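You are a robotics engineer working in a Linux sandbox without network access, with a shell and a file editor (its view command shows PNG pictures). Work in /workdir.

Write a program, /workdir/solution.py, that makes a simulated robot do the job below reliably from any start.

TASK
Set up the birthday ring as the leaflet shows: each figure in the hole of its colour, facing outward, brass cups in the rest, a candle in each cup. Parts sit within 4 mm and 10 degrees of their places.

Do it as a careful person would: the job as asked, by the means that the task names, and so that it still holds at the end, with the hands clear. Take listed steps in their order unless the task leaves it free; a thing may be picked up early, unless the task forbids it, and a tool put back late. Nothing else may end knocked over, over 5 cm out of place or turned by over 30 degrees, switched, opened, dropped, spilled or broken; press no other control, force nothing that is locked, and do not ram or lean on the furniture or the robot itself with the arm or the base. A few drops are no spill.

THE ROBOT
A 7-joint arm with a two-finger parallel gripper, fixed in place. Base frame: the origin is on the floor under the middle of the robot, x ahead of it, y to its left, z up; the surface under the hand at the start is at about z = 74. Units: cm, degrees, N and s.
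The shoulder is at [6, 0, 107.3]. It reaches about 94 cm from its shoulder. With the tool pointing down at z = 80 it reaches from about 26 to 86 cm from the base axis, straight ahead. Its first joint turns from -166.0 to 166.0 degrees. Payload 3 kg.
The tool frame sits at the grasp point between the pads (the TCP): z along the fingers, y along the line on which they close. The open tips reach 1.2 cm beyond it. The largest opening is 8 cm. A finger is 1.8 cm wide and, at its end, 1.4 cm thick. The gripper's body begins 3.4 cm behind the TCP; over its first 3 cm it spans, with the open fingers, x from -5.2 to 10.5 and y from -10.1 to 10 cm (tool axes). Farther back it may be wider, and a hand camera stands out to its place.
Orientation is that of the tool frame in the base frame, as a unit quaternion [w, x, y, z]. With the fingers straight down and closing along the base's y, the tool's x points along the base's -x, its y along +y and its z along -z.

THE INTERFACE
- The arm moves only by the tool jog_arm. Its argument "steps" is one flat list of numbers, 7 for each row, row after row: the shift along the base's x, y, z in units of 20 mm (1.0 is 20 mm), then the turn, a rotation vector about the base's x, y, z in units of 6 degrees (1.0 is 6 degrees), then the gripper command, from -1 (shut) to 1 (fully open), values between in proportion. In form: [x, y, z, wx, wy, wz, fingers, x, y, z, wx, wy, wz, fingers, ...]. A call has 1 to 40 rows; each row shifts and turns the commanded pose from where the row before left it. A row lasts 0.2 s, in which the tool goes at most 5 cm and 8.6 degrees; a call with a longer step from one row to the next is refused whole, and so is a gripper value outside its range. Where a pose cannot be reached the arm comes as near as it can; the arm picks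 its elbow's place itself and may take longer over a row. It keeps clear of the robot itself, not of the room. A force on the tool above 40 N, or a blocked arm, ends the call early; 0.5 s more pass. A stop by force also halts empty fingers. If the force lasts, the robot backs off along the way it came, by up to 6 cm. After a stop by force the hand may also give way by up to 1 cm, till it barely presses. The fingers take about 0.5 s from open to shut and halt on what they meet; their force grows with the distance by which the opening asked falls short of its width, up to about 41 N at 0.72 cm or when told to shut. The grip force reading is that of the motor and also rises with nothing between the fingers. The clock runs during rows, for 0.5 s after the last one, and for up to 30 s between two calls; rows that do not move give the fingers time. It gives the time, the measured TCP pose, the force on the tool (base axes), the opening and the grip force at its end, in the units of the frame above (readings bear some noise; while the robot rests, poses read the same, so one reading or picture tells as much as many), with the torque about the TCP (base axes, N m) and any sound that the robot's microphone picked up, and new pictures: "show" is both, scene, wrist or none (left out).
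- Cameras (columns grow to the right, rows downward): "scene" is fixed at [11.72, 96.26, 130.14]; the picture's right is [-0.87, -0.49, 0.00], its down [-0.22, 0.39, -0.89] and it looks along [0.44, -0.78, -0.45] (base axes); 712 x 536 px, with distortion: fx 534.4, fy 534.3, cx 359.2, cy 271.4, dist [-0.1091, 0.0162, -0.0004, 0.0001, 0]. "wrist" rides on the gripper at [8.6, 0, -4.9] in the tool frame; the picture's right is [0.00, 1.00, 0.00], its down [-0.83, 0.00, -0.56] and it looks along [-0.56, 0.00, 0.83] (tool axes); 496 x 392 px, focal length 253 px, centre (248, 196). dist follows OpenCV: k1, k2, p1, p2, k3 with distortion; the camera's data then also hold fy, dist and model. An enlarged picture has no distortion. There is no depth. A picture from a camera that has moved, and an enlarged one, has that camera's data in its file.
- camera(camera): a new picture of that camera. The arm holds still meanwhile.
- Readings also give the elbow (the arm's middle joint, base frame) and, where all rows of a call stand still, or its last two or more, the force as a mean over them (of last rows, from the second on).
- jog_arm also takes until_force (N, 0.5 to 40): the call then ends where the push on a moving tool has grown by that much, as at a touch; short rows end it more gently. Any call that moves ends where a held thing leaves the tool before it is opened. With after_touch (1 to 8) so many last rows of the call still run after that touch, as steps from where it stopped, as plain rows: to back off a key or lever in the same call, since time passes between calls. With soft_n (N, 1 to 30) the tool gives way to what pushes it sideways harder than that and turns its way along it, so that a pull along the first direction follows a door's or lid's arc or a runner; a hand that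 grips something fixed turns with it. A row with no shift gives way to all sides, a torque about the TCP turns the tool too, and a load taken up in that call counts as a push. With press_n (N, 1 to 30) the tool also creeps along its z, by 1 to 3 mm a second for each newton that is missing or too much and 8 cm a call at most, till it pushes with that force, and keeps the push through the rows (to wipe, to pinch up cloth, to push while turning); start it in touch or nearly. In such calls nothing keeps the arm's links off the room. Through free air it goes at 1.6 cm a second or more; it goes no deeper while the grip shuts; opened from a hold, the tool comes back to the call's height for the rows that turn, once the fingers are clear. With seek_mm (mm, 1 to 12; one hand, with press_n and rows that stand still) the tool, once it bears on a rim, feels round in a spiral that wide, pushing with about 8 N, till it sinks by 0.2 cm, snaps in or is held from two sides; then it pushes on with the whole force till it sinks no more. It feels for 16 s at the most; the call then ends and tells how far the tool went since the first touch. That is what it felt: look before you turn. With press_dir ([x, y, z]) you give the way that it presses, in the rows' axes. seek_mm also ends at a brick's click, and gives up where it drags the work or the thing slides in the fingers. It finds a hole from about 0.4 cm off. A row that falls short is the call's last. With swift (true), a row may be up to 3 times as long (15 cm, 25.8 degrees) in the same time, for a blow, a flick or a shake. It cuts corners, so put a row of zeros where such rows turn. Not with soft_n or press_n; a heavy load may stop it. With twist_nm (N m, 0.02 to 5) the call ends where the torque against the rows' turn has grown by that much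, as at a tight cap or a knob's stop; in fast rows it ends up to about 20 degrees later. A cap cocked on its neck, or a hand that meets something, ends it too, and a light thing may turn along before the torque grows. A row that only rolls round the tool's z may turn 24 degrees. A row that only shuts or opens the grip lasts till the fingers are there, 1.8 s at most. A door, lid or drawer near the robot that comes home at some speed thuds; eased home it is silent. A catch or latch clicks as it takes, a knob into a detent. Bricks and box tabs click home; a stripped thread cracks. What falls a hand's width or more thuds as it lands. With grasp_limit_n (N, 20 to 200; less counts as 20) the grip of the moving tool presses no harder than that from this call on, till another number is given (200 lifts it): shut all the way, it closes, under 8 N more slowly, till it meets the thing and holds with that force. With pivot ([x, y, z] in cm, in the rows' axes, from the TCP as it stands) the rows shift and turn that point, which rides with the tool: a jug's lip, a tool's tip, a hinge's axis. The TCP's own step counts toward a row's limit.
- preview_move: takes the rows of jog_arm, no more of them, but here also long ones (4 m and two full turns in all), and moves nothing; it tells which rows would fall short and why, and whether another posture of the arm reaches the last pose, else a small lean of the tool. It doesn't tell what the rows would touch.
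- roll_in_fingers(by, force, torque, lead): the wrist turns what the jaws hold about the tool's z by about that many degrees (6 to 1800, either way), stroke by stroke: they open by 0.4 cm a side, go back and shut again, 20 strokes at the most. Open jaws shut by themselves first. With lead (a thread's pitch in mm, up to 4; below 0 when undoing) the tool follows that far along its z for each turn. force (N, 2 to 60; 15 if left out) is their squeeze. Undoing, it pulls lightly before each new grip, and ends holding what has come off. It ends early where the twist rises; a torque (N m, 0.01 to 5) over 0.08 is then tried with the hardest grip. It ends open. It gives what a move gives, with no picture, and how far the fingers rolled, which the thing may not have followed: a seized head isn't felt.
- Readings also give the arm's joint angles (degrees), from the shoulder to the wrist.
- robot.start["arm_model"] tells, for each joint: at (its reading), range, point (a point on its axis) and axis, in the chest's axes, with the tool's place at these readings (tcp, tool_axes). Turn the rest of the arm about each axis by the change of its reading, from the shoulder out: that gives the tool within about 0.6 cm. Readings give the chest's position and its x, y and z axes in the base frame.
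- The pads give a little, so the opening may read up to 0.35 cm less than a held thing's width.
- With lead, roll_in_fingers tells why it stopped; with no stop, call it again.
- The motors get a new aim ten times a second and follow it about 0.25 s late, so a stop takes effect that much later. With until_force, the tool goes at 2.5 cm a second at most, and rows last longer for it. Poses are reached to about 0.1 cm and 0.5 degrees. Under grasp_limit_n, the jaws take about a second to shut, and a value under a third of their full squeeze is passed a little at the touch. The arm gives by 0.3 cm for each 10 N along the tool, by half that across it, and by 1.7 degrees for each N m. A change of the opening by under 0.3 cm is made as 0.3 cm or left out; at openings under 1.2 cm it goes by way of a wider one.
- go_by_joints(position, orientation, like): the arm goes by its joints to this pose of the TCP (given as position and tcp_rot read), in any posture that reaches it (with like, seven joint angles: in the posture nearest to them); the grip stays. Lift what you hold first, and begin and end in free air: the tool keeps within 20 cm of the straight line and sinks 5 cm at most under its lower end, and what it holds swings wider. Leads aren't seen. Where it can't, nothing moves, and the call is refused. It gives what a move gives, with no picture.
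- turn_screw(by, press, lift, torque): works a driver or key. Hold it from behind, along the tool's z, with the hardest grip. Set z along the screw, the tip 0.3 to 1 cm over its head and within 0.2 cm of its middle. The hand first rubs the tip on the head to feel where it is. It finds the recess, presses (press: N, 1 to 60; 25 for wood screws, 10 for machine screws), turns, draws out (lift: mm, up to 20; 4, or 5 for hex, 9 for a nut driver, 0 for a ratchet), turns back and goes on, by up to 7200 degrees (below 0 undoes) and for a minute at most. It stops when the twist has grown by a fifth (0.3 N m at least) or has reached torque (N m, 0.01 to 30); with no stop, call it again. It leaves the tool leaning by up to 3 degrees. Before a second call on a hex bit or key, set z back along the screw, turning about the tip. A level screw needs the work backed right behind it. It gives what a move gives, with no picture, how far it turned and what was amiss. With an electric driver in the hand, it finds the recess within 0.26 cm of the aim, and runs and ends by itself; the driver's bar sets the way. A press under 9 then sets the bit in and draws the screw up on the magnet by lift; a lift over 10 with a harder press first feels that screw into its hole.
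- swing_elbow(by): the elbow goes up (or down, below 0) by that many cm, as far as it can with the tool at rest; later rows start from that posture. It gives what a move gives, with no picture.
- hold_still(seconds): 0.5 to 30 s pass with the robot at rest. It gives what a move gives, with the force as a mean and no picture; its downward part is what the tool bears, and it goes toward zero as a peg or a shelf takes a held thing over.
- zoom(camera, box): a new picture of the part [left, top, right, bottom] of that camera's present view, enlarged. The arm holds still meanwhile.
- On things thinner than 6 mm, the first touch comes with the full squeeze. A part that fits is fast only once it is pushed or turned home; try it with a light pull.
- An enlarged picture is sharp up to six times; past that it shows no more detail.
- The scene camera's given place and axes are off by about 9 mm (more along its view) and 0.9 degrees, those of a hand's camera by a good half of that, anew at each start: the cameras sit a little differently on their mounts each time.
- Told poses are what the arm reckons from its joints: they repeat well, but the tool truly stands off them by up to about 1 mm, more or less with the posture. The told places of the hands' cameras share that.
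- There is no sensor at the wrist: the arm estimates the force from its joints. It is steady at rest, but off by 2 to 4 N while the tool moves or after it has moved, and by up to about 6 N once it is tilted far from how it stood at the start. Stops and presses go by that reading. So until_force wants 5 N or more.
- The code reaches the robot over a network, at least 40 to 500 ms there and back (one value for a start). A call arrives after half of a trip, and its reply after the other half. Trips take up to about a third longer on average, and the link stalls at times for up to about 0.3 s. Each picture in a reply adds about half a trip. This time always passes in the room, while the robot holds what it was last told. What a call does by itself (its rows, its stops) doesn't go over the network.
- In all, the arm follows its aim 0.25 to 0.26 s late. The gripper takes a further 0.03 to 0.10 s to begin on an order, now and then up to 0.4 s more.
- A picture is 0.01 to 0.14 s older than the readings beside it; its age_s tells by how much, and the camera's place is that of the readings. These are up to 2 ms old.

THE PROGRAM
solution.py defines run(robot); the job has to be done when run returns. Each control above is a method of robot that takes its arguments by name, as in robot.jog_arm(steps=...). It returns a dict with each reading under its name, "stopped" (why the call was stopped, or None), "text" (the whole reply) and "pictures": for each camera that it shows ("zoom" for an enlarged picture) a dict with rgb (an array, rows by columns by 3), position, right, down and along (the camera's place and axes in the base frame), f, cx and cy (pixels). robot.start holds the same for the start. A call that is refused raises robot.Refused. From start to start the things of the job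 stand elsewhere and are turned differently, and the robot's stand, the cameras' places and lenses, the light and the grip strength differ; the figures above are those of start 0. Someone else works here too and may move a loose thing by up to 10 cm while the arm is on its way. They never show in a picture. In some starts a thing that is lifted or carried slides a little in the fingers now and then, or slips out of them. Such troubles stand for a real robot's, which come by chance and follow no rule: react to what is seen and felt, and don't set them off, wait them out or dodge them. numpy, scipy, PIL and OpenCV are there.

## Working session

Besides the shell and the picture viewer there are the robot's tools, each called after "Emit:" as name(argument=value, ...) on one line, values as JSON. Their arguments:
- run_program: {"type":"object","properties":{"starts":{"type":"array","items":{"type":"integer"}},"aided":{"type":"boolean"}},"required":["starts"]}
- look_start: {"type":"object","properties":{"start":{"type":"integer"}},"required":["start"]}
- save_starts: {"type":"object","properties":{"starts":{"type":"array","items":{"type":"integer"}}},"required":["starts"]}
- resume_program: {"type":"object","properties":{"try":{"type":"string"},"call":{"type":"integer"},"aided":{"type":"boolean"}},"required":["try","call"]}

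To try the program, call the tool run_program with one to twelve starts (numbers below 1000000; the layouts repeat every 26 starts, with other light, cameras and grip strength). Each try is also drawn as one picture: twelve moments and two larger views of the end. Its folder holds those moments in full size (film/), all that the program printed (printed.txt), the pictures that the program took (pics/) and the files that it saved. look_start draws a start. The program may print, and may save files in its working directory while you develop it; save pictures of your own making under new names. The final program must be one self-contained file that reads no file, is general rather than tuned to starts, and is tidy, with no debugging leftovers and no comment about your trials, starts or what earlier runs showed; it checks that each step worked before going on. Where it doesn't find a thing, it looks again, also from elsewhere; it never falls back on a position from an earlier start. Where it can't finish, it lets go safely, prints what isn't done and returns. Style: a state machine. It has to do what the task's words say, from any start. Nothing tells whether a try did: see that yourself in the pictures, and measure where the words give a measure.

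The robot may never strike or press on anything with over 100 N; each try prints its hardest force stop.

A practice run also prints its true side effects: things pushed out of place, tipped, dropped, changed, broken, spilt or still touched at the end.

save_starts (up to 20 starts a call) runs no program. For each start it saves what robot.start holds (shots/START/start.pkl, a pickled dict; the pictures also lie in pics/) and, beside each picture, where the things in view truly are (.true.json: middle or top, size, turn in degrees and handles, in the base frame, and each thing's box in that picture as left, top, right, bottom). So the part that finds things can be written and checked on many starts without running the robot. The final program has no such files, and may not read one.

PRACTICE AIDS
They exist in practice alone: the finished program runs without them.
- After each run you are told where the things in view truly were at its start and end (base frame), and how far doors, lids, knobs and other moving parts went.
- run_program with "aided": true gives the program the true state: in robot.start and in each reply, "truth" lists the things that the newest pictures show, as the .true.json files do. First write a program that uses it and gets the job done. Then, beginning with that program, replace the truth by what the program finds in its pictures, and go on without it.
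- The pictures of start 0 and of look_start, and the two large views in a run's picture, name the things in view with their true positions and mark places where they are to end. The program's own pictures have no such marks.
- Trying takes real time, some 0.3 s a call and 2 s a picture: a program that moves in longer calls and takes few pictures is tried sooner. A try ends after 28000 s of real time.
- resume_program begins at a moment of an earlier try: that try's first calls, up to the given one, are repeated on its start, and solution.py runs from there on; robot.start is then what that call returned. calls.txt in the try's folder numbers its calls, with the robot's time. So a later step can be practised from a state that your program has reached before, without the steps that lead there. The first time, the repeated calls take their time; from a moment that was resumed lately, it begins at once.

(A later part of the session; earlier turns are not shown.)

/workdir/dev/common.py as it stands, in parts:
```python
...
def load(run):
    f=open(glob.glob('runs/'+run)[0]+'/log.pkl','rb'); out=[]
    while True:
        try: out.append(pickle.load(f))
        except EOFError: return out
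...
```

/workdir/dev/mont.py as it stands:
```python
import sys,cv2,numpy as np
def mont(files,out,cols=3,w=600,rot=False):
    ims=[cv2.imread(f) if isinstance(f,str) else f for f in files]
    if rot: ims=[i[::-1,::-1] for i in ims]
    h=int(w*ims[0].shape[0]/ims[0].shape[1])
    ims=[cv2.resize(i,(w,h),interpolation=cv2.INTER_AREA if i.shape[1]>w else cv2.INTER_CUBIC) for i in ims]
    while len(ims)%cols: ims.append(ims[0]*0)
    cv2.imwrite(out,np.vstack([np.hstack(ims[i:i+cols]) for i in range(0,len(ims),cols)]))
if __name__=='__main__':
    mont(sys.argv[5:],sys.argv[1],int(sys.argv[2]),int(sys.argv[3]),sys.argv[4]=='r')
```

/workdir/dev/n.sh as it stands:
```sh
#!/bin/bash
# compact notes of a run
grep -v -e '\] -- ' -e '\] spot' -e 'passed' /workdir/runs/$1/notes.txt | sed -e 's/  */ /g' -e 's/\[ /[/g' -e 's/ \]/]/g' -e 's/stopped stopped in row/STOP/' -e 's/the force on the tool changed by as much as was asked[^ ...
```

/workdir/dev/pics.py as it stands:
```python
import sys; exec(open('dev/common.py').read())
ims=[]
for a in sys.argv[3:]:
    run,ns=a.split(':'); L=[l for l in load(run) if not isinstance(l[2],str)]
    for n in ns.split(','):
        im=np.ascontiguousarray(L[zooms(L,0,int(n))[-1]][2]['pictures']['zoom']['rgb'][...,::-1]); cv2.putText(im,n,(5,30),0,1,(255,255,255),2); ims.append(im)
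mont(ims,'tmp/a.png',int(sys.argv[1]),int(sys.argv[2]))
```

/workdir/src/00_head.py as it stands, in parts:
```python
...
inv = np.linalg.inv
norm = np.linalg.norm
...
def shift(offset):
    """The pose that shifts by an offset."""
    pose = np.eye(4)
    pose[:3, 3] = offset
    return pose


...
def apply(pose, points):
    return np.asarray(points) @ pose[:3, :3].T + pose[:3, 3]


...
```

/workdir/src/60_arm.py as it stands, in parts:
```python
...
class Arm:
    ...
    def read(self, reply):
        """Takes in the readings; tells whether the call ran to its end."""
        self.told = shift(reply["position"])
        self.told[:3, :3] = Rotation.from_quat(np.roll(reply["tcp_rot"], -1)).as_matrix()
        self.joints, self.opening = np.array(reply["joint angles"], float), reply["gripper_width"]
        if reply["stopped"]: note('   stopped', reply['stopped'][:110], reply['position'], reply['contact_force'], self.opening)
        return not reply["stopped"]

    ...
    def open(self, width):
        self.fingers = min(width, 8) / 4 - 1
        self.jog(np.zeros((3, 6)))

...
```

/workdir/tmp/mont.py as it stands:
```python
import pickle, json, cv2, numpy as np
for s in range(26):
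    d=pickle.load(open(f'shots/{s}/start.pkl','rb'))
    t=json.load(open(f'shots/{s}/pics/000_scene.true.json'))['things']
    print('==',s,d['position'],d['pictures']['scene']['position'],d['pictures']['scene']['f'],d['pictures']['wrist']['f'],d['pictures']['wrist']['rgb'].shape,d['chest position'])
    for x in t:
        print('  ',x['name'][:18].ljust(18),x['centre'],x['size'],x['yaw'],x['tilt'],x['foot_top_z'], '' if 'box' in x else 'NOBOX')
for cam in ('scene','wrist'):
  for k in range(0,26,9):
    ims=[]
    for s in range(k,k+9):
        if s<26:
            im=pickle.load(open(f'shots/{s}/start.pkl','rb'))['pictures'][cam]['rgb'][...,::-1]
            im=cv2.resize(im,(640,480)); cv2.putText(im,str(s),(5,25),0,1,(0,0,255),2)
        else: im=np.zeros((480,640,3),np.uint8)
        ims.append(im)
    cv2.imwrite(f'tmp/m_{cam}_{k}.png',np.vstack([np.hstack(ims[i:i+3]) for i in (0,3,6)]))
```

Emit:
run_program(starts=[0,13,17,18,20,21,1,11], aided=true)

```text
start 0: the program ran to its end; ended at 890 s after 488 calls; force stops 0; side effects: none; picture: runs/014_start0/film.png
truly, at the start (base frame, cm): birthday ring middle [68.8, 14.5, 75.0], turned -101.0 degrees; wooden number middle [80.1, 39.7, 77.9], turned -72.0 degrees; wooden tree middle [46.7, 41.8, 75.0], turned -90.0 degrees; wooden toadstool middle [43.0, 34.1, 77.2], turned -149.0 degrees; wooden heart middle [75.1, 52.8, 77.3], turned -62.0 degrees; wooden star middle [69.6, 60.9, 77.5], turned -27.0 degrees; brass cup middle [41.2, -15.4, 75.6], turned -119.0 degrees; beeswax candle middle [64.3, -4.3, 79.0], turned -90.0 degrees; brass cup middle [77.4, -18.0, 75.6], turned -43.0 degrees; beeswax candle middle [64.3, -10.1, 79.0], turned -90.0 degrees; brass cup middle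 [49.4, -1.0, 75.6], turned 32.0 degrees; beeswax candle middle [64.3, -15.9, 79.0], turned -90.0 degrees; brass cup middle [49.8, -26.5, 75.6], turned -166.0 degrees; beeswax candle middle [64.3, -21.7, 79.0], turned -90.0 degrees; candle block middle [60.5, -13.0, 75.0], turned -90.0 degrees
truly, at the end (base frame, cm): birthday ring middle [68.7, 14.6, 75.0], turned -101.0 degrees; wooden number middle [59.0, 16.9, 78.5], turned -102.0 degrees; wooden tree middle [77.3, 9.4, 78.5], turned -121.0 degrees; wooden toadstool middle [65.2, 5.2, 77.8], turned -20.0 degrees; wooden heart middle [68.9, 24.5, 77.9], turned 179.0 degrees; wooden star middle [78.6, 16.2, 78.1], turned -81.0 degrees; brass cup middle [75.2, 22.1, 76.2], turned -115.0 degrees; beeswax candle middle [60.1, 9.7, 80.8], turned -76.0 degrees; brass cup middle [72.0, 5.1, 76.2], turned 5.0 degrees; beeswax candle middle [72.0, 5.0, 80.8], turned -70.0 degrees; brass cup middle [60.1, 9.7, 76.2], turned -1.0 degrees; beeswax candle middle [75.2, 22.1, 80.8], turned -55.0 degrees; brass cup middle [62.4, 22.3, 76.2], turned -38.0 degrees; beeswax candle middle [62.4, 22.3, 80.8], turned -51.0 degrees; leaflet middle [94.7, 14.6, 87.3], turned -89.0 degrees; candle block middle [60.5, -13.0, 75.0], turned -90.0 degrees
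grip: a move was stopped
The ring is set up.

start 13: the program ran to its end; ended at 1139 s after 701 calls; force stops 0; side effects: none; picture: runs/014_start13/film.png
truly, at the start (base frame, cm): birthday ring middle [67.4, -10.5, 75.0], turned -101.0 degrees; wooden number middle [44.6, 18.7, 77.9], turned 155.0 degrees; wooden tree middle [37.3, 1.0, 77.9], turned 34.0 degrees; wooden toadstool middle [76.2, 29.2, 77.2], turned 33.0 degrees; wooden heart middle [72.7, 19.1, 75.0], turned 102.0 degrees; wooden star middle [47.9, 27.9, 77.5], turned 50.0 degrees; brass cup middle [47.9, -24.9, 75.6], turned -33.0 degrees; beeswax candle middle [64.3, -29.3, 79.0], turned -90.0 degrees; brass cup middle [74.2, -33.2, 75.6], turned 27.0 degrees; beeswax candle middle [64.3, -35.1, 79.0], turned -90.0 degrees; brass cup middle [77.3, -45.1, 75.6], turned -66.0 degrees; beeswax candle middle [64.3, -40.9, 79.0], turned -90.0 degrees; brass cup middle [46.8, -32.9, 75.6], turned 55.0 degrees; beeswax candle middle [64.3, -46.7, 79.0], turned -90.0 degrees; candle block middle [60.5, -38.0, 75.0], turned -90.0 degrees
truly, at the end (base frame, cm): birthday ring middle [67.4, -10.5, 75.0], turned -101.0 degrees; wooden number middle [57.8, -8.1, 78.5], turned -102.0 degrees; wooden tree middle [76.0, -15.7, 78.5], turned 58.0 degrees; wooden toadstool middle [63.8, -19.9, 77.8], turned -21.0 degrees; wooden heart middle [67.6, -0.5, 77.9], turned -1.0 degrees; wooden star middle [77.3, -9.0, 78.1], turned 99.0 degrees; brass cup middle [70.7, -20.0, 76.2], turned 32.0 degrees; beeswax candle middle [58.6, -15.3, 80.8], turned -76.0 degrees; brass cup middle [58.6, -15.3, 76.2], turned -7.0 degrees; beeswax candle middle [70.8, -20.0, 80.8], turned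 -71.0 degrees; brass cup middle [69.6, -46.1, 75.4], turned -155.0 degrees; beeswax candle middle [74.1, -3.0, 80.8], turned -56.0 degrees; brass cup middle [74.1, -3.0, 76.2], turned 45.0 degrees; beeswax candle middle [64.3, -46.7, 79.0], turned -90.0 degrees; leaflet middle [95.4, -10.5, 87.3], turned -90.0 degrees; candle block middle [60.5, -38.0, 75.0], turned -90.0 degrees
approach: the cup is not seen where it was
carry: a swing was stopped
plan: the hand cannot get at the cup
Not done: cup at hole 9, candle at hole 9

start 17: the program ran to its end; ended at 1544 s after 818 calls; force stops 0; side effects: none; picture: runs/014_start17/film.png
truly, at the start (base frame, cm): birthday ring middle [56.5, 4.5, 75.0], turned -94.0 degrees; wooden number middle [77.2, 29.6, 77.9], turned 123.0 degrees; wooden tree middle [62.8, 48.0, 77.9], turned 73.0 degrees; wooden toadstool middle [74.8, 18.1, 77.2], turned 96.0 degrees; wooden heart middle [49.1, 35.8, 75.0], turned -97.0 degrees; wooden star middle [40.2, 25.3, 77.5], turned 144.0 degrees; brass cup middle [79.2, -40.3, 75.6], turned -63.0 degrees; beeswax candle middle [63.9, -13.0, 79.0], turned -89.0 degrees; brass cup middle [75.9, -0.3, 75.6], turned -170.0 degrees; beeswax candle middle [64.1, -18.8, 79.0], turned -89.0 degrees; brass cup middle [72.4, -22.1, 75.6], turned 29.0 degrees; beeswax candle middle [64.2, -24.6, 79.0], turned -89.0 degrees; brass cup middle [45.3, -30.5, 75.6], turned -131.0 degrees; beeswax candle middle [64.3, -30.4, 79.0], turned -89.0 degrees; figure block middle [60.8, 31.0, 75.0], turned -95.0 degrees; candle block middle [60.3, -21.8, 75.0], turned -89.0 degrees
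truly, at the end (base frame, cm): birthday ring middle [56.2, 4.5, 75.0], turned -93.0 degrees; wooden number middle [47.1, -46.9, 74.9], turned -79.0 degrees; wooden tree middle [65.3, 0.6, 78.5], turned 67.0 degrees; wooden toadstool middle [53.9, -5.3, 77.8], turned -13.0 degrees; wooden heart middle [55.0, 14.4, 77.9], turned -170.0 degrees; wooden star middle [65.7, 7.4, 78.1], turned 106.0 degrees; brass cup middle [48.9, 11.3, 76.2], turned 90.0 degrees; beeswax candle middle [48.2, -1.6, 80.8], turned -81.0 degrees; brass cup middle [48.2, -1.6, 76.2], turned -73.0 degrees; beeswax candle middle [60.7, -4.4, 80.8], turned -76.0 degrees; brass cup middle [60.7, -4.5, 76.2], turned -93.0 degrees; beeswax candle middle [61.7, 12.8, 80.8], turned -46.0 degrees; brass cup middle [61.6, 12.8, 76.2], turned -135.0 degrees; beeswax candle middle [48.8, 11.2, 80.8], turned -25.0 degrees; candle block middle [60.3, -21.8, 75.0], turned -89.0 degrees; leaflet middle [90.9, 4.8, 87.3], turned -90.0 degrees
carry: a move was stopped
check: the heart is not seen where it was let go
check: the number is not seen where it was let go
insert: the number left the fingers
approach: the number is not seen where it was
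check: the number is not seen where it was let go
approach: the cup is not seen where it was
approach: the cup is not seen where it was
Not done: number at hole 1

start 18: the program ran to its end; ended at 863 s after 540 calls; force stops 0; side effects: none; picture: runs/014_start18/film.png
truly, at the start (base frame, cm): birthday ring middle [66.6, 19.6, 75.0], turned 6.0 degrees; wooden number middle [43.6, 41.4, 77.9], turned -81.0 degrees; wooden tree middle [46.1, 50.0, 77.9], turned 57.0 degrees; wooden toadstool middle [59.7, 67.6, 77.2], turned 34.0 degrees; wooden heart middle [65.1, 65.1, 75.0], turned 155.0 degrees; wooden star middle [80.2, 44.0, 77.5], turned 119.0 degrees; brass cup middle [44.9, 6.9, 75.6], turned -19.0 degrees; beeswax candle middle [69.3, 0.7, 79.0], turned -90.0 degrees; brass cup middle [75.1, -9.7, 75.6], turned -91.0 degrees; beeswax candle middle [69.3, -5.1, 79.0], turned -90.0 degrees; brass cup middle [76.0, 2.6, 75.6], turned -91.0 degrees; beeswax candle middle [69.3, -10.9, 79.0], turned -90.0 degrees; brass cup middle [78.1, -21.4, 75.6], turned 139.0 degrees; beeswax candle middle [69.3, -16.7, 79.0], turned -90.0 degrees; candle block middle [65.5, -8.0, 75.0], turned -90.0 degrees
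truly, at the end (base frame, cm): birthday ring middle [65.3, 18.3, 75.0], turned 6.0 degrees; wooden number middle [65.9, 8.3, 78.5], turned 8.0 degrees; wooden tree middle [67.8, 28.0, 78.5], turned -13.0 degrees; wooden toadstool middle [75.3, 17.6, 77.8], turned -92.0 degrees; wooden heart middle [55.8, 15.5, 77.9], turned -73.0 degrees; wooden star middle [61.0, 27.3, 78.1], turned -155.0 degrees; brass cup middle [73.4, 24.2, 76.2], turned -74.0 degrees; beeswax candle middle [72.5, 11.3, 80.8], turned -74.0 degrees; brass cup middle [56.2, 22.3, 76.2], turned -159.0 degrees; beeswax candle middle [73.4, 24.2, 80.8], turned -71.0 degrees; brass cup middle [72.5, 11.4, 76.2], turned -75.0 degrees; beeswax candle middle [56.2, 22.3, 80.8], turned -54.0 degrees; brass cup middle [59.8, 10.0, 76.2], turned 170.0 degrees; beeswax candle middle [59.8, 9.9, 80.8], turned -79.0 degrees; candle block middle [65.5, -8.0, 75.0], turned -90.0 degrees; leaflet middle [97.0, 28.3, 87.3], turned -91.0 degrees
check: the tree is not seen where it was let go
align: the heart cannot be made out in the fingers
check: the heart is not seen where it was let go
look_around: there is no clear way
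check: the cup is not seen where it was let go
The ring is set up.

start 20: the program ran to its end; ended at 707 s after 468 calls; force stops 0; side effects: none; picture: runs/014_start20/film.png
truly, at the start (base frame, cm): birthday ring middle [49.1, 61.7, 75.0], turned -48.0 degrees; wooden number middle [5.0, 84.0, 77.9], turned -37.0 degrees; wooden tree middle [30.0, 81.9, 77.9], turned -46.0 degrees; wooden toadstool middle [20.8, 56.7, 77.2], turned -54.0 degrees; wooden heart middle [41.8, 81.1, 77.3], turned 58.0 degrees; wooden star middle [9.7, 68.6, 75.0], turned -48.0 degrees; brass cup middle [53.7, 32.1, 75.6], turned 162.0 degrees; beeswax candle middle [59.1, 46.0, 79.0], turned -45.0 degrees; brass cup middle [46.4, 24.4, 75.6], turned 84.0 degrees; beeswax candle middle [63.2, 41.9, 79.0], turned -45.0 degrees; brass cup middle [37.0, 46.1, 75.6], turned -15.0 degrees; beeswax candle middle [67.3, 37.8, 79.0], turned -45.0 degrees; brass cup middle [74.2, 26.5, 75.6], turned -55.0 degrees; beeswax candle middle [71.4, 33.7, 79.0], turned -45.0 degrees; figure block middle [22.7, 73.2, 75.0], turned -45.0 degrees
truly, at the end (base frame, cm): birthday ring middle [49.1, 61.7, 75.0], turned -48.0 degrees; wooden number middle [41.2, 55.4, 78.5], turned -48.0 degrees; wooden tree middle [58.4, 65.4, 78.5], turned -68.0 degrees; wooden toadstool middle [54.3, 53.2, 77.8], turned 32.0 degrees; wooden heart middle [41.3, 67.8, 77.9], turned 52.0 degrees; wooden star middle [53.8, 70.5, 78.1], turned 152.0 degrees; brass cup middle [58.6, 58.5, 76.2], turned 174.0 degrees; beeswax candle middle [47.6, 51.8, 80.8], turned -39.0 degrees; brass cup middle [47.1, 71.5, 76.2], turned 6.0 degrees; beeswax candle middle [58.6, 58.6, 80.8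], turned -34.0 degrees; brass cup middle [47.6, 51.8, 76.2], turned -27.0 degrees; beeswax candle middle [47.1, 71.5, 80.8], turned -78.0 degrees; brass cup middle [39.1, 61.4, 76.2], turned 51.0 degrees; beeswax candle middle [39.1, 61.4, 80.8], turned -14.0 degrees; leaflet middle [70.9, 75.7, 87.3], turned -46.0 degrees; candle block middle [62.6, 37.1, 75.0], turned -45.0 degrees
The ring is set up.

start 21: the program ran to its end; ended at 1143 s after 836 calls; force stops 0; side effects: none; picture: runs/014_start21/film.png
truly, at the start (base frame, cm): birthday ring middle [65.7, 8.7, 75.0], turned -86.0 degrees; wooden number middle [40.7, 36.2, 77.9], turned -18.0 degrees; wooden tree middle [49.5, 44.2, 77.9], turned -72.0 degrees; wooden toadstool middle [42.0, 22.2, 77.2], turned -91.0 degrees; wooden heart middle [77.4, 26.9, 77.3], turned -122.0 degrees; wooden star middle [73.8, 36.2, 75.0], turned 84.0 degrees; brass cup middle [44.0, -25.7, 75.6], turned -2.0 degrees; beeswax candle middle [64.3, -9.3, 79.0], turned -90.0 degrees; brass cup middle [46.6, 8.7, 75.6], turned -99.0 degrees; beeswax candle middle [64.3, -15.1, 79.0], turned -90.0 degrees; brass cup middle [76.9, -14.8, 75.6], turned -119.0 degrees; beeswax candle middle [64.3, -20.9, 79.0], turned -90.0 degrees; brass cup middle [41.0, -17.2, 75.6], turned -27.0 degrees; beeswax candle middle [64.3, -26.7, 79.0], turned -90.0 degrees
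truly, at the end (base frame, cm): birthday ring middle [65.7, 8.7, 75.0], turned -86.0 degrees; wooden number middle [55.4, 10.4, 78.1], turned 91.0 degrees; wooden tree middle [75.3, 5.9, 78.5], turned -106.0 degrees; wooden toadstool middle [64.6, -1.3, 77.8], turned -6.0 degrees; wooden heart middle [63.3, 18.3, 77.9], turned -167.0 degrees; wooden star middle [74.8, 12.7, 78.1], turned 114.0 degrees; brass cup middle [70.1, 17.6, 76.2], turned 1.0 degrees; beeswax candle middle [58.4, 1.7, 80.8], turned -76.0 degrees; brass cup middle [57.6, 14.6, 76.2], turned -133.0 degrees; beeswax candle middle [71.2, 0.3, 80.8], turned -71.0 degrees; brass cup middle [58.4, 1.7, 76.2], turned -102.0 degrees; beeswax candle middle [70.1, 17.6, 80.8], turned -57.0 degrees; brass cup middle [71.2, 0.3, 76.2], turned 36.0 degrees; beeswax candle middle [57.6, 14.6, 80.8], turned -51.0 degrees; leaflet middle [93.6, 3.8, 87.3], turned -87.0 degrees; candle block middle [60.5, -18.0, 75.0], turned -90.0 degrees
check: the number is not seen where it was let go
Not done: number at hole 1

start 1: the program ran to its end; ended at 786 s after 430 calls; force stops 0; side effects: none; picture: runs/014_start1/film.png
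truly, at the start (base frame, cm): birthday ring middle [65.1, 8.2, 75.0], turned -93.0 degrees; wooden number middle [63.4, 53.9, 77.9], turned -160.0 degrees; wooden tree middle [42.7, 27.4, 77.9], turned -56.0 degrees; wooden toadstool middle [45.6, 47.5, 77.2], turned -23.0 degrees; wooden heart middle [74.7, 29.9, 77.3], turned 53.0 degrees; wooden star middle [83.4, 44.5, 77.5], turned 41.0 degrees; brass cup middle [46.9, -3.3, 75.6], turned 37.0 degrees; beeswax candle middle [64.3, -9.3, 79.0], turned -90.0 degrees; brass cup middle [72.4, -13.2, 75.6], turned -53.0 degrees; beeswax candle middle [64.3, -15.1, 79.0], turned -90.0 degrees; brass cup middle [46.1, -9.4, 75.6], turned 16.0 degrees; beeswax candle middle [64.3, -20.9, 79.0], turned -90.0 degrees; brass cup middle [72.2, -23.1, 75.6], turned -10.0 degrees; beeswax candle middle [64.3, -26.7, 79.0], turned -90.0 degrees; candle block middle [60.5, -18.0, 75.0], turned -90.0 degrees
truly, at the end (base frame, cm): birthday ring middle [65.0, 8.3, 75.0], turned -93.0 degrees; wooden number middle [55.0, 9.4, 78.5], turned -93.0 degrees; wooden tree middle [74.1, 4.4, 78.5], turned 68.0 degrees; wooden toadstool middle [62.7, -1.4, 77.8], turned 167.0 degrees; wooden heart middle [63.8, 18.2, 77.9], turned 6.0 degrees; wooden star middle [74.5, 11.2, 78.1], turned -73.0 degrees; brass cup middle [57.0, 2.4, 76.2], turned 13.0 degrees; beeswax candle middle [57.0, 2.4, 80.8], turned -84.0 degrees; brass cup middle [69.5, -0.6, 76.2], turned 138.0 degrees; beeswax candle middle [69.5, -0.6, 80.8], turned -96.0 degrees; brass cup middle [70.5, 16.6, 76.2], turned -2.0 degrees; beeswax candle middle [70.5, 16.6, 80.8], turned -81.0 degrees; brass cup middle [57.7, 15.2, 76.2], turned -147.0 degrees; beeswax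 candle middle [57.7, 15.2, 80.8], turned -58.0 degrees; leaflet middle [89.6, 3.9, 87.3], turned -89.0 degrees; candle block middle [60.5, -18.0, 75.0], turned -90.0 degrees
approach: the cup is not seen where it was
The ring is set up.

start 11: the program ran to its end; ended at 730 s after 426 calls; force stops 0; side effects: none; picture: runs/014_start11/film.png
truly, at the start (base frame, cm): birthday ring middle [66.1, 18.4, 75.0], turned -91.0 degrees; wooden number middle [71.2, 62.9, 77.9], turned -50.0 degrees; wooden tree middle [74.6, 40.2, 77.9], turned -24.0 degrees; wooden toadstool middle [47.3, 58.9, 77.2], turned -103.0 degrees; wooden heart middle [48.0, 49.8, 77.3], turned -18.0 degrees; wooden star middle [43.9, 42.1, 77.5], turned 126.0 degrees; brass cup middle [38.9, 3.0, 75.6], turned 23.0 degrees; beeswax candle middle [64.3, 0.7, 79.0], turned -90.0 degrees; brass cup middle [62.1, -26.3, 75.6], turned 49.0 degrees; beeswax candle middle [64.3, -5.1, 79.0], turned -90.0 degrees; brass cup middle [79.4, -6.1, 75.6], turned -98.0 degrees; beeswax candle middle [64.3, -10.9, 79.0], turned -90.0 degrees; brass cup middle [45.7, -6.0, 75.6], turned 67.0 degrees; beeswax candle middle [64.3, -16.7, 79.0], turned -90.0 degrees; candle block middle [60.5, -8.0, 75.0], turned -90.0 degrees
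truly, at the end (base frame, cm): birthday ring middle [65.5, 18.7, 75.0], turned -91.0 degrees; wooden number middle [55.5, 19.5, 78.5], turned -90.0 degrees; wooden tree middle [74.8, 15.2, 78.5], turned 69.0 degrees; wooden toadstool middle [63.6, 9.0, 77.8], turned -10.0 degrees; wooden heart middle [64.0, 28.6, 77.9], turned 9.0 degrees; wooden star middle [74.9, 22.0, 78.1], turned 109.0 degrees; brass cup middle [70.3, 10.0, 76.2], turned 37.0 degrees; beeswax candle middle [57.7, 12.4, 80.8], turned -81.0 degrees; brass cup middle [58.0, 25.3, 76.2], turned -38.0 degrees; beeswax candle middle [70.3, 10.0, 80.8], turned -76.0 degrees; brass cup middle [57.7, 12.4, 76.2], turned 14.0 degrees; beeswax candle middle [70.7, 27.3, 80.8], turned -62.0 degrees; brass cup middle [70.7, 27.3, 76.2], turned 52.0 degrees; beeswax candle middle [58.0, 25.3, 80.8], turned -41.0 degrees; leaflet middle [91.7, 24.5, 87.3], turned -85.0 degrees; candle block middle [60.5, -8.0, 75.0], turned -90.0 degrees
check: the star is not seen where it was let go
approach: the tree is not seen where it was
The ring is set up.
```

```bash
cd /workdir; cat > dev/tr.sh <<'E'
#!/bin/bash
# notes round troubles: run before after
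/workdir/dev/n.sh $1 | grep -v -e '\] ring \[' -e 'at grip' -e '\] mouth' -e '\] seated' -e '\] block' -e '\] present' -e '\] leaflet' | grep -B${2:-8} -A${3:-4} TROUBLE | cut -c1-150
E
chmod +x dev/tr.sh; dev/tr.sh 014_start13 7 6; echo ======; dev/tr.sh 014_start0 5 5; echo =====; dev/tr.sh 014_start1 3 4
```

```text
[196] hold 0.89 [0.07 0. -0.04 0.04 0.48 -0.2]
[196] align [0.02 0.06 -0.11 0.01 0.05 0.07]
[197] STOP 11: force [57.68, -8.62, 80.48] [-1.4, 1.4, 0.2] 1.18
[197] insert -0.11 [0.03 0. -0.11 -0.01 -0.05 -0.07]
[201] check 0.79 [0.12 0.75]
[201] plan cup [74.42 -33.03 75.57] 118.16 [1.8 4.5 0.55] tilt 1.84 120.0 False
[209] pre 0.52 [-0.17 0.18 -0.05 -2.92 2.65 -7.37]
[209] TROUBLE the cup is not seen where it was
[221] found cup 0.79 [74.37 -33.04 75.56] 0.21 0.0 False
[221] plan cup [74.38 -33.05 75.52] 0.39 [1.8 4.5 0.] tilt 0.39 0.0 True
[226] pre 0.97 [-0.05 -0.04 0.11 -0.06 0.04 0.]
[228] width 1.73 1.8
[229] goal True [58.8 -15.3 74.79] 0.0 0.28
[237] hold 1.0 [-0.08 -0.04 0.01 1.41 -0.72 0.]
--
[291] insert -0.01 [0. 0.02 -0.01 0.31 0.2 -0.01]
[295] check 0.91 [0.08 0.03]
[295] plan cup [77.46 -44.93 75.61] 1.0 [1.8 4.5 0.] tilt 19.04 20.0 True
[303] pre 0.98 [0.05 -0.16 -0.02 -0.52 -0.48 -0.]
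[305] width 1.76 1.8
[306] goal True [61.31 -2.7 74.76] 0.0 20.32
[308] stopped the held thing left the tool; the commanded pose is now the measured one [77.87, -39.15, 88.06] [4.0, 5.6, 1.9] 0.0
[308] TROUBLE a swing was stopped
[319] ring anew 0.8 [-0.09 0.06 -0.02 0. 0. 0.21]
[319] found cup 0.7 [69.72 -46.15 75.25] 63.78 -2.04 True
[319] TROUBLE the hand cannot get at the cup
[617] plan candle [64.43 -29.12 79.] 0.44 [1.2 4. 0.] tilt 0.44 0.0 True
[623] pre 0.96 [-0.02 -0.09 0.01 0.02 -0.07 -0.]
[625] width 1.18 1.2
[626] goal True [58.78 -15.29 76.44] 0.0 0.09
[633] hold 0.99 [-0.03 0.02 0.02 0.02 -0.07 -0.]
[633] align [0.01 -0.01 -2.43 -0.02 0.18 -0.1]
======
[82] check 0.97 [0.07 0.53]
[82] plan tree [46.78 41.64 75.02] 95.91 [4.4 7. 3.82] tilt 5.07 100.4 False
[90] pre 0.76 [-0.01 0. 0.04 -0.08 -0.11 0.14]
[92] width 4.47 4.4
[93] STOP 6: the held thing left the tool; the commanded pose is now the measured one [46.62, 41.38, 78.58] [0.7, 0.5, -1.0] 2.48
[93] TROUBLE a move was stopped
[105] found tree 0.86 [46.65 41.19 75.09] 96.09 -87.4 False
[105] plan tree [46.65 41.19 75.09] 96.09 [3.74 6.5 5.15] tilt 0.73 95.52 False
[110] pre 0.74 [0.01 0.04 0. -0.09 -0.18 0.22]
[112] width 3.66 3.74
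[113] goal False [42.64 50.02 75.51] 96.14 0.73
=====
[211] check 0.86 [0.06 0.14]
[211] plan cup [72.42 -13.14 75.54] 0.6 [1.8 4.5 0.] tilt 0.6 0.0 True
[219] pre nan [0. 0. 0. 0. 0. 0.]
[219] TROUBLE the cup is not seen where it was
[231] found cup 0.83 [72.36 -13.13 75.53] 0.02 -0.0 False
[231] plan cup [72.37 -13.14 75.49] 0.04 [1.8 4.5 0.] tilt 10.04 10.0 True
[237] pre 0.9 [-0.07 -0.05 0.09 0.1 0.22 0.]
[239] width 1.78 1.8
```

```bash
cd /workdir && dev/tr.sh 014_start17 9 3
```

```text
[51] found cup 0.86 [72.3 -22.19 75.67] 0.54 0.0 False
[51] found cup 0.83 [45.19 -30.6 75.64] 0.18 0.0 False
[51] found cup 0.81 [75.81 -0.41 75.72] 0.31 -0.0 False
[51] found cup 0.77 [79.22 -40.46 75.63] 117.66 28.85 False
[51] plan star [40.21 25.29 77.58] 0.51 [1.19 4. 0.] tilt 10.28 10.0 True
[56] pre 0.95 [0.03 -0.09 0.02 -0.44 0.05 0.]
[58] width 1.18 1.19
[59] goal True [66.06 7.17 74.78] 0.0 9.87
[60] STOP 2: the held thing left the tool; the commanded pose is now the measured one [40.3, 25.2, 83.52] [0.0, -2.4, 0.7] 0.0
[60] TROUBLE a move was stopped
[71] found star 1.0 [40.62 24.5 77.65] 0.28 143.71 False
[71] plan star [40.62 24.5 77.65] 0.28 [1.19 4. 0.] tilt 9.98 10.0 True
[76] pre 1.0 [-0. -0.04 -0.02 -0.14 0.32 0.09]
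--
[129] goal True [55.35 14.31 74.76] 0.0 50.8
[138] hold 0.93 [-0.43 0.2 0.41 -0.14 -5.36 2.97]
[138] align [0.39 -0.58 -2.44 -5.42 -2.88 0.58]
[141] hold 0.87 [-0.02 -0. 0.02 0.54 -0.32 0.61]
[141] align [0.08 -0.03 0.06 -0.27 -0.09 0.78]
[142] STOP 6: force [55.52, 13.33, 81.51] [-0.7, -2.0, 1.7] 4.65
[142] insert 1.22 [0.02 0.02 1.22 -0.1 -0.15 -0.29]
[143] seek [-0.06 0.68 -0.33 0.22 0.04 1.93]
[147] check 0.17 [0.43 15.96]
[147] TROUBLE the heart is not seen where it was let go
[159] found heart 0.94 [54.95 14.31 77.99] 0.49 9.54 False
[159] plan toadstool [74.7 17.99 77.35] 1.02 [1.19 4. 0.] tilt 4.91 5.0 True
[165] pre 0.87 [-0.02 -0. -0.01 -0.32 0.92 0.42]
--
[243] goal False [41.84 49.07 74.12] 0.0 32.18
[248] hold 0.93 [2.38 -0.43 0.45 2.36 20.47 2.38]
[248] align [-1.95 1.22 -4.78 10.92 17.58 1.62]
[248] goal False [36.71 48.96 74.12] 0.0 11.6
[251] hold 0.86 [-0.46 -0.01 0.23 0.03 -6.55 0.08]
[251] align [0.24 -0.25 -3.47 -5.65 -3.31 0.26]
[254] hold 0.9 [0.03 0. -0.04 -0.05 -0.22 0.]
[254] align [0.05 0.02 -0.06 -0.29 -0.06 0.01]
[259] check 0.0 [45.06 33.19]
[259] TROUBLE the number is not seen where it was let go
[270] found number 0.94 [33.69 56.04 76.07] 123.32 102.58 True
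[270] plan number [33.69 56.04 76.07] 123.32 [4.94 7.5 6.06] tilt 39.75 116.22 False
[275] pre 0.78 [0.12 -0.1 -0.08 0.49 0.33 0.56]
--
[348] insert 0.51 [0.01 0.04 0.51 0.08 0.09 0.19]
[349] press [-0.02 0.08 0.47 -0.61 -0.18 0.37]
[350] goal True [46.17 4.9 74.81] 0.0 32.87
[356] hold 0.76 [0.1 0.03 -0.05 0.03 -0.01 -0.27]
[356] align [0.1 0.1 -2.69 0.17 -0.27 -0.11]
[359] hold 0.79 [-0.03 -0.02 0.01 0.09 -0.02 0.14]
[359] align [0.03 0.06 -0.01 -0.14 0.28 -0.08]
[360] STOP 6: the held thing left the tool; the commanded pose is now the measured one [46.24, 4.78, 82.0] [-2.4, -0.2, -1.2] 0.0
[360] insert 0.86 [0.07 -0.01 0.86 0.14 -0.28 0.08]
[360] TROUBLE the number left the fingers
[371] found number 0.78 [46.19 9.77 79.19] 118.85 -90.85 True
[371] plan number [46.19 9.77 79.19] 118.85 [4.95 7.5 6.19] tilt 60.68 105.32 False
[378] pre 0.58 [-0.02 0.01 -0.01 -0.13 -0.37 0.65]
[378] TROUBLE the number is not seen where it was
[391] found number 0.9 [46.17 9.16 78.14] 123.38 83.61 True
[391] plan number [46.17 9.16 78.14] 123.38 [2.54 5. 7.92] tilt 50.2 135.29 False
[399] pre 0.79 [-0.07 -0. -0.08 0.24 -0.19 -1.52]
--
[515] STOP 7: force [46.25, 5.37, 81.97] [0.4, -0.1, -0.1] 1.18
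[515] insert 0.99 [0. 0.04 0.99 0.17 -0.04 -0.22]
[516] press [0.05 0.09 0.97 -0.16 -0.05 -0.3]
[517] goal False [41. -45.79 74.12] 0.0 17.33
[523] hold 0.84 [0.06 0.01 -0.03 0.04 0.03 -0.11]
[523] align [0. -0.01 -3.82 0.09 0.05 -0.21]
[526] hold 0.83 [0.02 0. -0.02 0.09 -0.14 -0.84]
[526] align [0.03 0.04 -0.04 -0.18 0.05 -0.48]
[531] check 0.0 [50.86 78.68]
[531] TROUBLE the number is not seen where it was let go
[542] found number 0.94 [46.97 -46.95 75.15] 96.21 -79.55 False
[542] plan cup [75.8 -0.42 75.74] 0.6 [1.8 4.5 0.] tilt 20.6 20.0 True
[548] pre 0.98 [-0.01 0.02 -0.04 0.01 -0.33 -0.]
--
[585] hold 0.95 [-0.03 -0. 0.06 0.11 -0.07 0.]
[585] align [-0.03 0.06 -2.33 0.2 -0.18 0.1]
[588] hold 0.98 [0.03 0. -0.01 0.02 0.22 -0.]
[588] align [0.05 0.03 -0.01 0.1 0.06 0.04]
[589] STOP 11: force [60.79, -4.53, 77.83] [0.1, -2.5, 0.5] 1.74
[589] insert -0.06 [0.05 0.01 -0.06 -0.1 -0.06 -0.04]
[593] check 0.94 [0.06 0.15]
[593] plan cup [45.19 -30.63 75.64] 0.29 [1.8 4.5 0.] tilt 5.21 5.0 True
[600] pre 0.0 [0. 0. 0. 0. 0. 0.]
[600] TROUBLE the cup is not seen where it was
[611] found cup 0.9 [46.83 -21.49 75.67] 0.11 0.0 False
[611] plan cup [46.83 -21.5 75.66] 0.19 [1.8 4.5 0.] tilt 4.81 5.0 True
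[616] pre 0.89 [0.02 -0. 0. 0.01 -0.14 0.]
--
[626] hold 0.77 [-0.06 -0. 0.09 -0.05 3.46 -0.]
[626] align [0.06 0.07 -2.34 -1.12 -3.43 0.08]
[629] hold 0.78 [0.02 0. -0. -0.09 0.58 -0.]
[629] align [0.05 -0.05 0.04 -0.34 -0.34 0.03]
[630] STOP 11: force [61.57, 12.81, 77.92] [-0.3, -1.7, 0.4] 1.76
[630] insert -0.07 [0.1 -0.01 -0.07 -0.05 0.06 0.09]
[634] check 0.9 [0.05 0.17]
[634] plan cup [79.23 -40.45 75.63] 117.7 [1.8 4.5 0.75] tilt 22.3 140.0 False
[642] pre 0.38 [-0.49 -0.88 0.09 10.77 -8.84 26.18]
[642] TROUBLE the cup is not seen where it was
[653] found cup 0.82 [79.1 -40.44 75.66] 0.13 0.0 False
[653] plan cup [79.11 -40.44 75.64] 0.25 [1.8 4.5 0.] tilt 24.79 25.0 True
[658] pre 0.96 [-0.03 0.07 0.06 0.06 -0.03 -0.]
```

```bash
cd /workdir && f(){ dev/n.sh $1 | grep -v -e '\] ring \[' -e 'at grip' -e '\] mouth' -e '\] seated' -e '\] align' -e STOP | awk -F'[][]' -v a=$2 -v b=$3 '$2>=a && $2<=b' | cut -c1-130; }; f 014_start17 180 243; echo; dev/n.sh 014_start21 | grep -n 'plan number'; cat > dev/f.sh <<'E'
#!/bin/bash
/workdir/dev/n.sh $1 | grep -v -e '\] ring \[' -e 'at grip' -e '\] mouth' -e '\] seated' -e '\] align' -e ': force' | awk -F'[][]' -v a=$2 -v b=$3 '$2>=a && $2<=b' | cut -c1-130
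E
chmod +x dev/f.sh
```

```text
[180] insert -0.05 [0.04 0.01 -0.05 -0.25 0.34 0.16]
[184] check 0.82 [0.08 0.54]
[184] plan number [77.15 29.56 77.96] 0.32 [1.19 4. 0.] tilt 10.31 10.0 True
[191] pre 0.88 [-0. -0.07 0.04 -0.39 -0.21 -0.53]
[193] width 1.18 1.19
[194] goal True [46.19 4.92 74.78] 0.0 10.32
[202] hold 0.8 [-0.43 -0. 0.5 -0.11 -5.06 -0.43]
[205] hold 0.78 [-0.02 -0.02 -0.28 -0.12 -3.01 0.97]
[208] hold 0.78 [-0.07 -0.03 0.06 -0.04 0.33 0.46]
[209] insert 0.94 [0.01 0.07 0.94 -0.17 0.01 -0.2]
[210] press [0.02 0.1 0.92 -0.25 -0.1 -0.35]
[211] goal True [46.18 4.91 74.78] 0.0 18.05
[216] hold 0.85 [0.09 0.06 -0.06 -0.5 -0.21 -0.02]
[219] hold 0.78 [-0.09 -0.05 0.07 0.23 0.25 0.67]
[220] insert 0.94 [0.11 -0.01 0.94 -0.11 -0. 0.15]
[221] press [0.12 0.01 0.92 -0.19 -0.24 0.19]
[222] goal True [46.19 4.91 74.77] 0.0 18.02
[227] hold 0.84 [0.05 0.04 -0.03 -0.37 -0.02 -0.17]
[230] hold 0.75 [-0.07 -0.04 0.07 -0.03 0.35 0.75]
[231] insert 0.9 [0.03 0.07 0.9 0.11 -0.11 0.13]
[232] press [0.03 0.1 0.88 -0.07 -0.28 0.07]
[233] goal True [46.18 4.91 74.75] 0.0 17.69
[240] hold 0.84 [0.11 0.04 -0.1 0.42 -0.53 -1.57]
[243] hold 0.78 [-1.94 0.43 -0.67 -1.8 -13.88 -3.27]
[243] goal False [41.84 49.07 74.12] 0.0 32.18

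93:[180] plan number [40.79 36.32 78.] 0.49 [1.19 4. 0.] tilt 0.49 0.0 True
```

```bash
cd /workdir && dev/f.sh 014_start21 180 330 | head -60; python3 dev/pics.py 4 330 014_start17:191,202,205,208,216,219,248,254
```

```text
[180] check 0.94 [0.06 1.42]
[180] plan number [40.79 36.32 78.] 0.49 [1.19 4. 0.] tilt 0.49 0.0 True
[186] pre 0.87 [-0.08 0.01 -0.02 -0.06 0.69 0.04]
[188] width 1.17 1.19
[189] goal True [55.74 8.12 74.66] 0.0 0.26
[194] hold 0.91 [-0.23 0. 0.24 -0.19 -5.9 -0.08]
[197] hold 0.78 [-4. -0.04 -0.87 0.1 -26.93 0.68]
[197] goal True [55.73 8.11 74.7] 0.0 32.66
[203] hold 0.83 [0.12 -0.21 -0.06 0.74 -0.02 1.26]
[206] hold 0.83 [-0.1 0.26 0.04 -0.87 -0.01 -1.88]
[209] hold 0.8 [0.17 0.25 -0.07 -0.8 0.03 -1.96]
[212] hold 0.86 [0.09 -0.46 -0.04 1.55 0.01 3.4]
[214] insert 0.29 [0.07 0.09 0.29 0.06 0.37 0.14]
[215] press [0.05 0.09 0.27 -0.18 0.1 0.13]
[219] check 0.36 [0.25 1.75]
[219] TROUBLE the number is not seen where it was let go
[278] leaflet [84.22 3.59 3.18] 0.25
[278] block [60.72 -17.54] [22.5 12.] 90.0
[278] block [60.22 36.46] [21.5 13.] 90.0
[278] present [93.72 -28.04] [9.5 10.] 90.0
[311] leaflet [84.47 3.71 3.18] 0.23
[311] block [60.72 -17.79] [23. 12.] 90.0
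[311] block [60.22 36.46] [21.5 13.] 90.0
[311] block [48.72 75.46] [6.5 21.] 90.0
[311] block [18.47 -39.54] [23.5 11.5] 90.0
[311] present [92.72 -33.29] [21.53 11.55] 66.8
```

View /workdir/tmp/a.png

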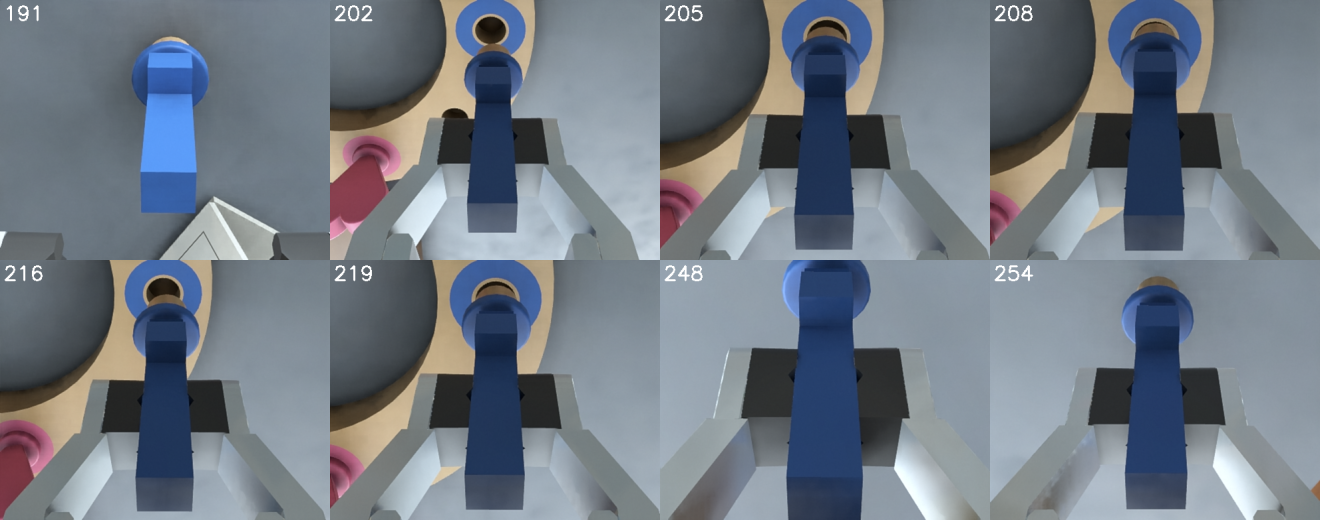

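```bash
cd /workdir && cat > tmp/q.py <<'E'
exec(open('dev/common.py').read())
L=[l for l in load('014_start17') if not isinstance(l[2],str)]
print([t for t in L[202][2]['truth'] if 'number' in t['name']])
print([t for t in L[248][2]['truth'] if 'number' in t['name']])
for run in sorted(glob.glob('runs/01[24]_*')):
    run=run[5:]; L=[l for l in load(run) if not isinstance(l[2],str)]; txt=open(f'runs/{run}/notes.txt').read()
    out=[]
    for m in re.finditer(r'\[(\d+)\] (plan|pre|width|hold) (\S+)(.*)',txt):
        n=int(m[1])
        if m[2]=='plan': name=m[3]
        def tool(n):
            k=max(i for i in range(n+1) if 'tcp_rot' in L[i][2]); T=shift(L[k][2]['position']); T[:3,:3]=Rotation.from_quat(np.roll(L[k][2]['tcp_rot'],-1)).as_matrix(); return T
        def tr(n):
            c=[t for t in L[n][2].get('truth',[]) if name in t['name'] and 'block' not in t['name']]
            return min(c,key=lambda t:norm(t['centre']-tool(n)[:3,3])) if c else None
        if m[2]=='pre': t0=tr(n)
        if m[2]=='width': c0=apply(inv(tool(n)),t0['centre']) if t0 else None; last=np.zeros(3)
        if m[2]=='hold' and c0 is not None and tr(n):
            d=apply(inv(tool(n)),tr(n)['centre'])-c0
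            if norm(d-last)>0.2: out.append(f'{n}:{name[:4]}{d}'); last=d
    print(run,' '.join(out))
E
python3 tmp/q.py
```

```text
[{'name': 'wooden number', 'centre': [46.1, 5.4, 83.1], 'size': [4.2, 2.5, 7.9], 'yaw': -93.0, 'tilt': 0, 'foot_top_z': [79.2, 87.1]}]
[{'name': 'wooden number', 'centre': [42.2, 49.0, 83.0], 'size': [4.2, 2.5, 7.9], 'yaw': -42.0, 'tilt': 22, 'foot_top_z': [78.5, 87.5]}]
012_start12 74:star[ 0.06 -0.18 -0.06] 101:tree[ 0.1  -0.18  0.05]
012_start23 273:numb[-0.07  0.28 -0.07]
012_start24 71:star[ 0.03 -0.19 -0.1 ] 94:tree[-0.11 -0.21 -0.02] 120:tree[-0.03 -0.21 -0.13] 273:numb[-0.08 -0.26 -0.03] 299:cup[-0.02 -0.26  0.04] 554:cup[-0.08 -0.28 -0.04] 662:cand[ 0.04 -0.23  0.05]
012_start3 163:numb[ 0.19 -0.01 -0.06]
014_start0 71:star[ 0.32 -0.52  0.08] 241:toad[0.29 0.11 0.09] 374:cup[-0.19  0.05  0.01]
014_start1 313:cup[0.1  0.01 0.33] 386:cand[0.19 0.01 1.93]
014_start11 
014_start13 96:tree[-0.41  0.09  1.99] 170:toad[-0.18  0.06  1.75]
014_start17 138:hear[0.   0.11 0.2 ] 176:toad[ 0.16  0.11 -0.13] 438:numb[-0.01  0.25 -0.09] 464:numb[-0.19  0.06 -0.08] 799:cand[-0.02 -0.06  1.79]
014_start18 253:toad[-0.86 -0.07  1.36] 355:cup[ 0.11 -0.11  0.42] 410:cup[ 0.06 -0.    0.44]
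014_start20 119:tree[-0.09  0.18 -0.05]
014_start21 
```

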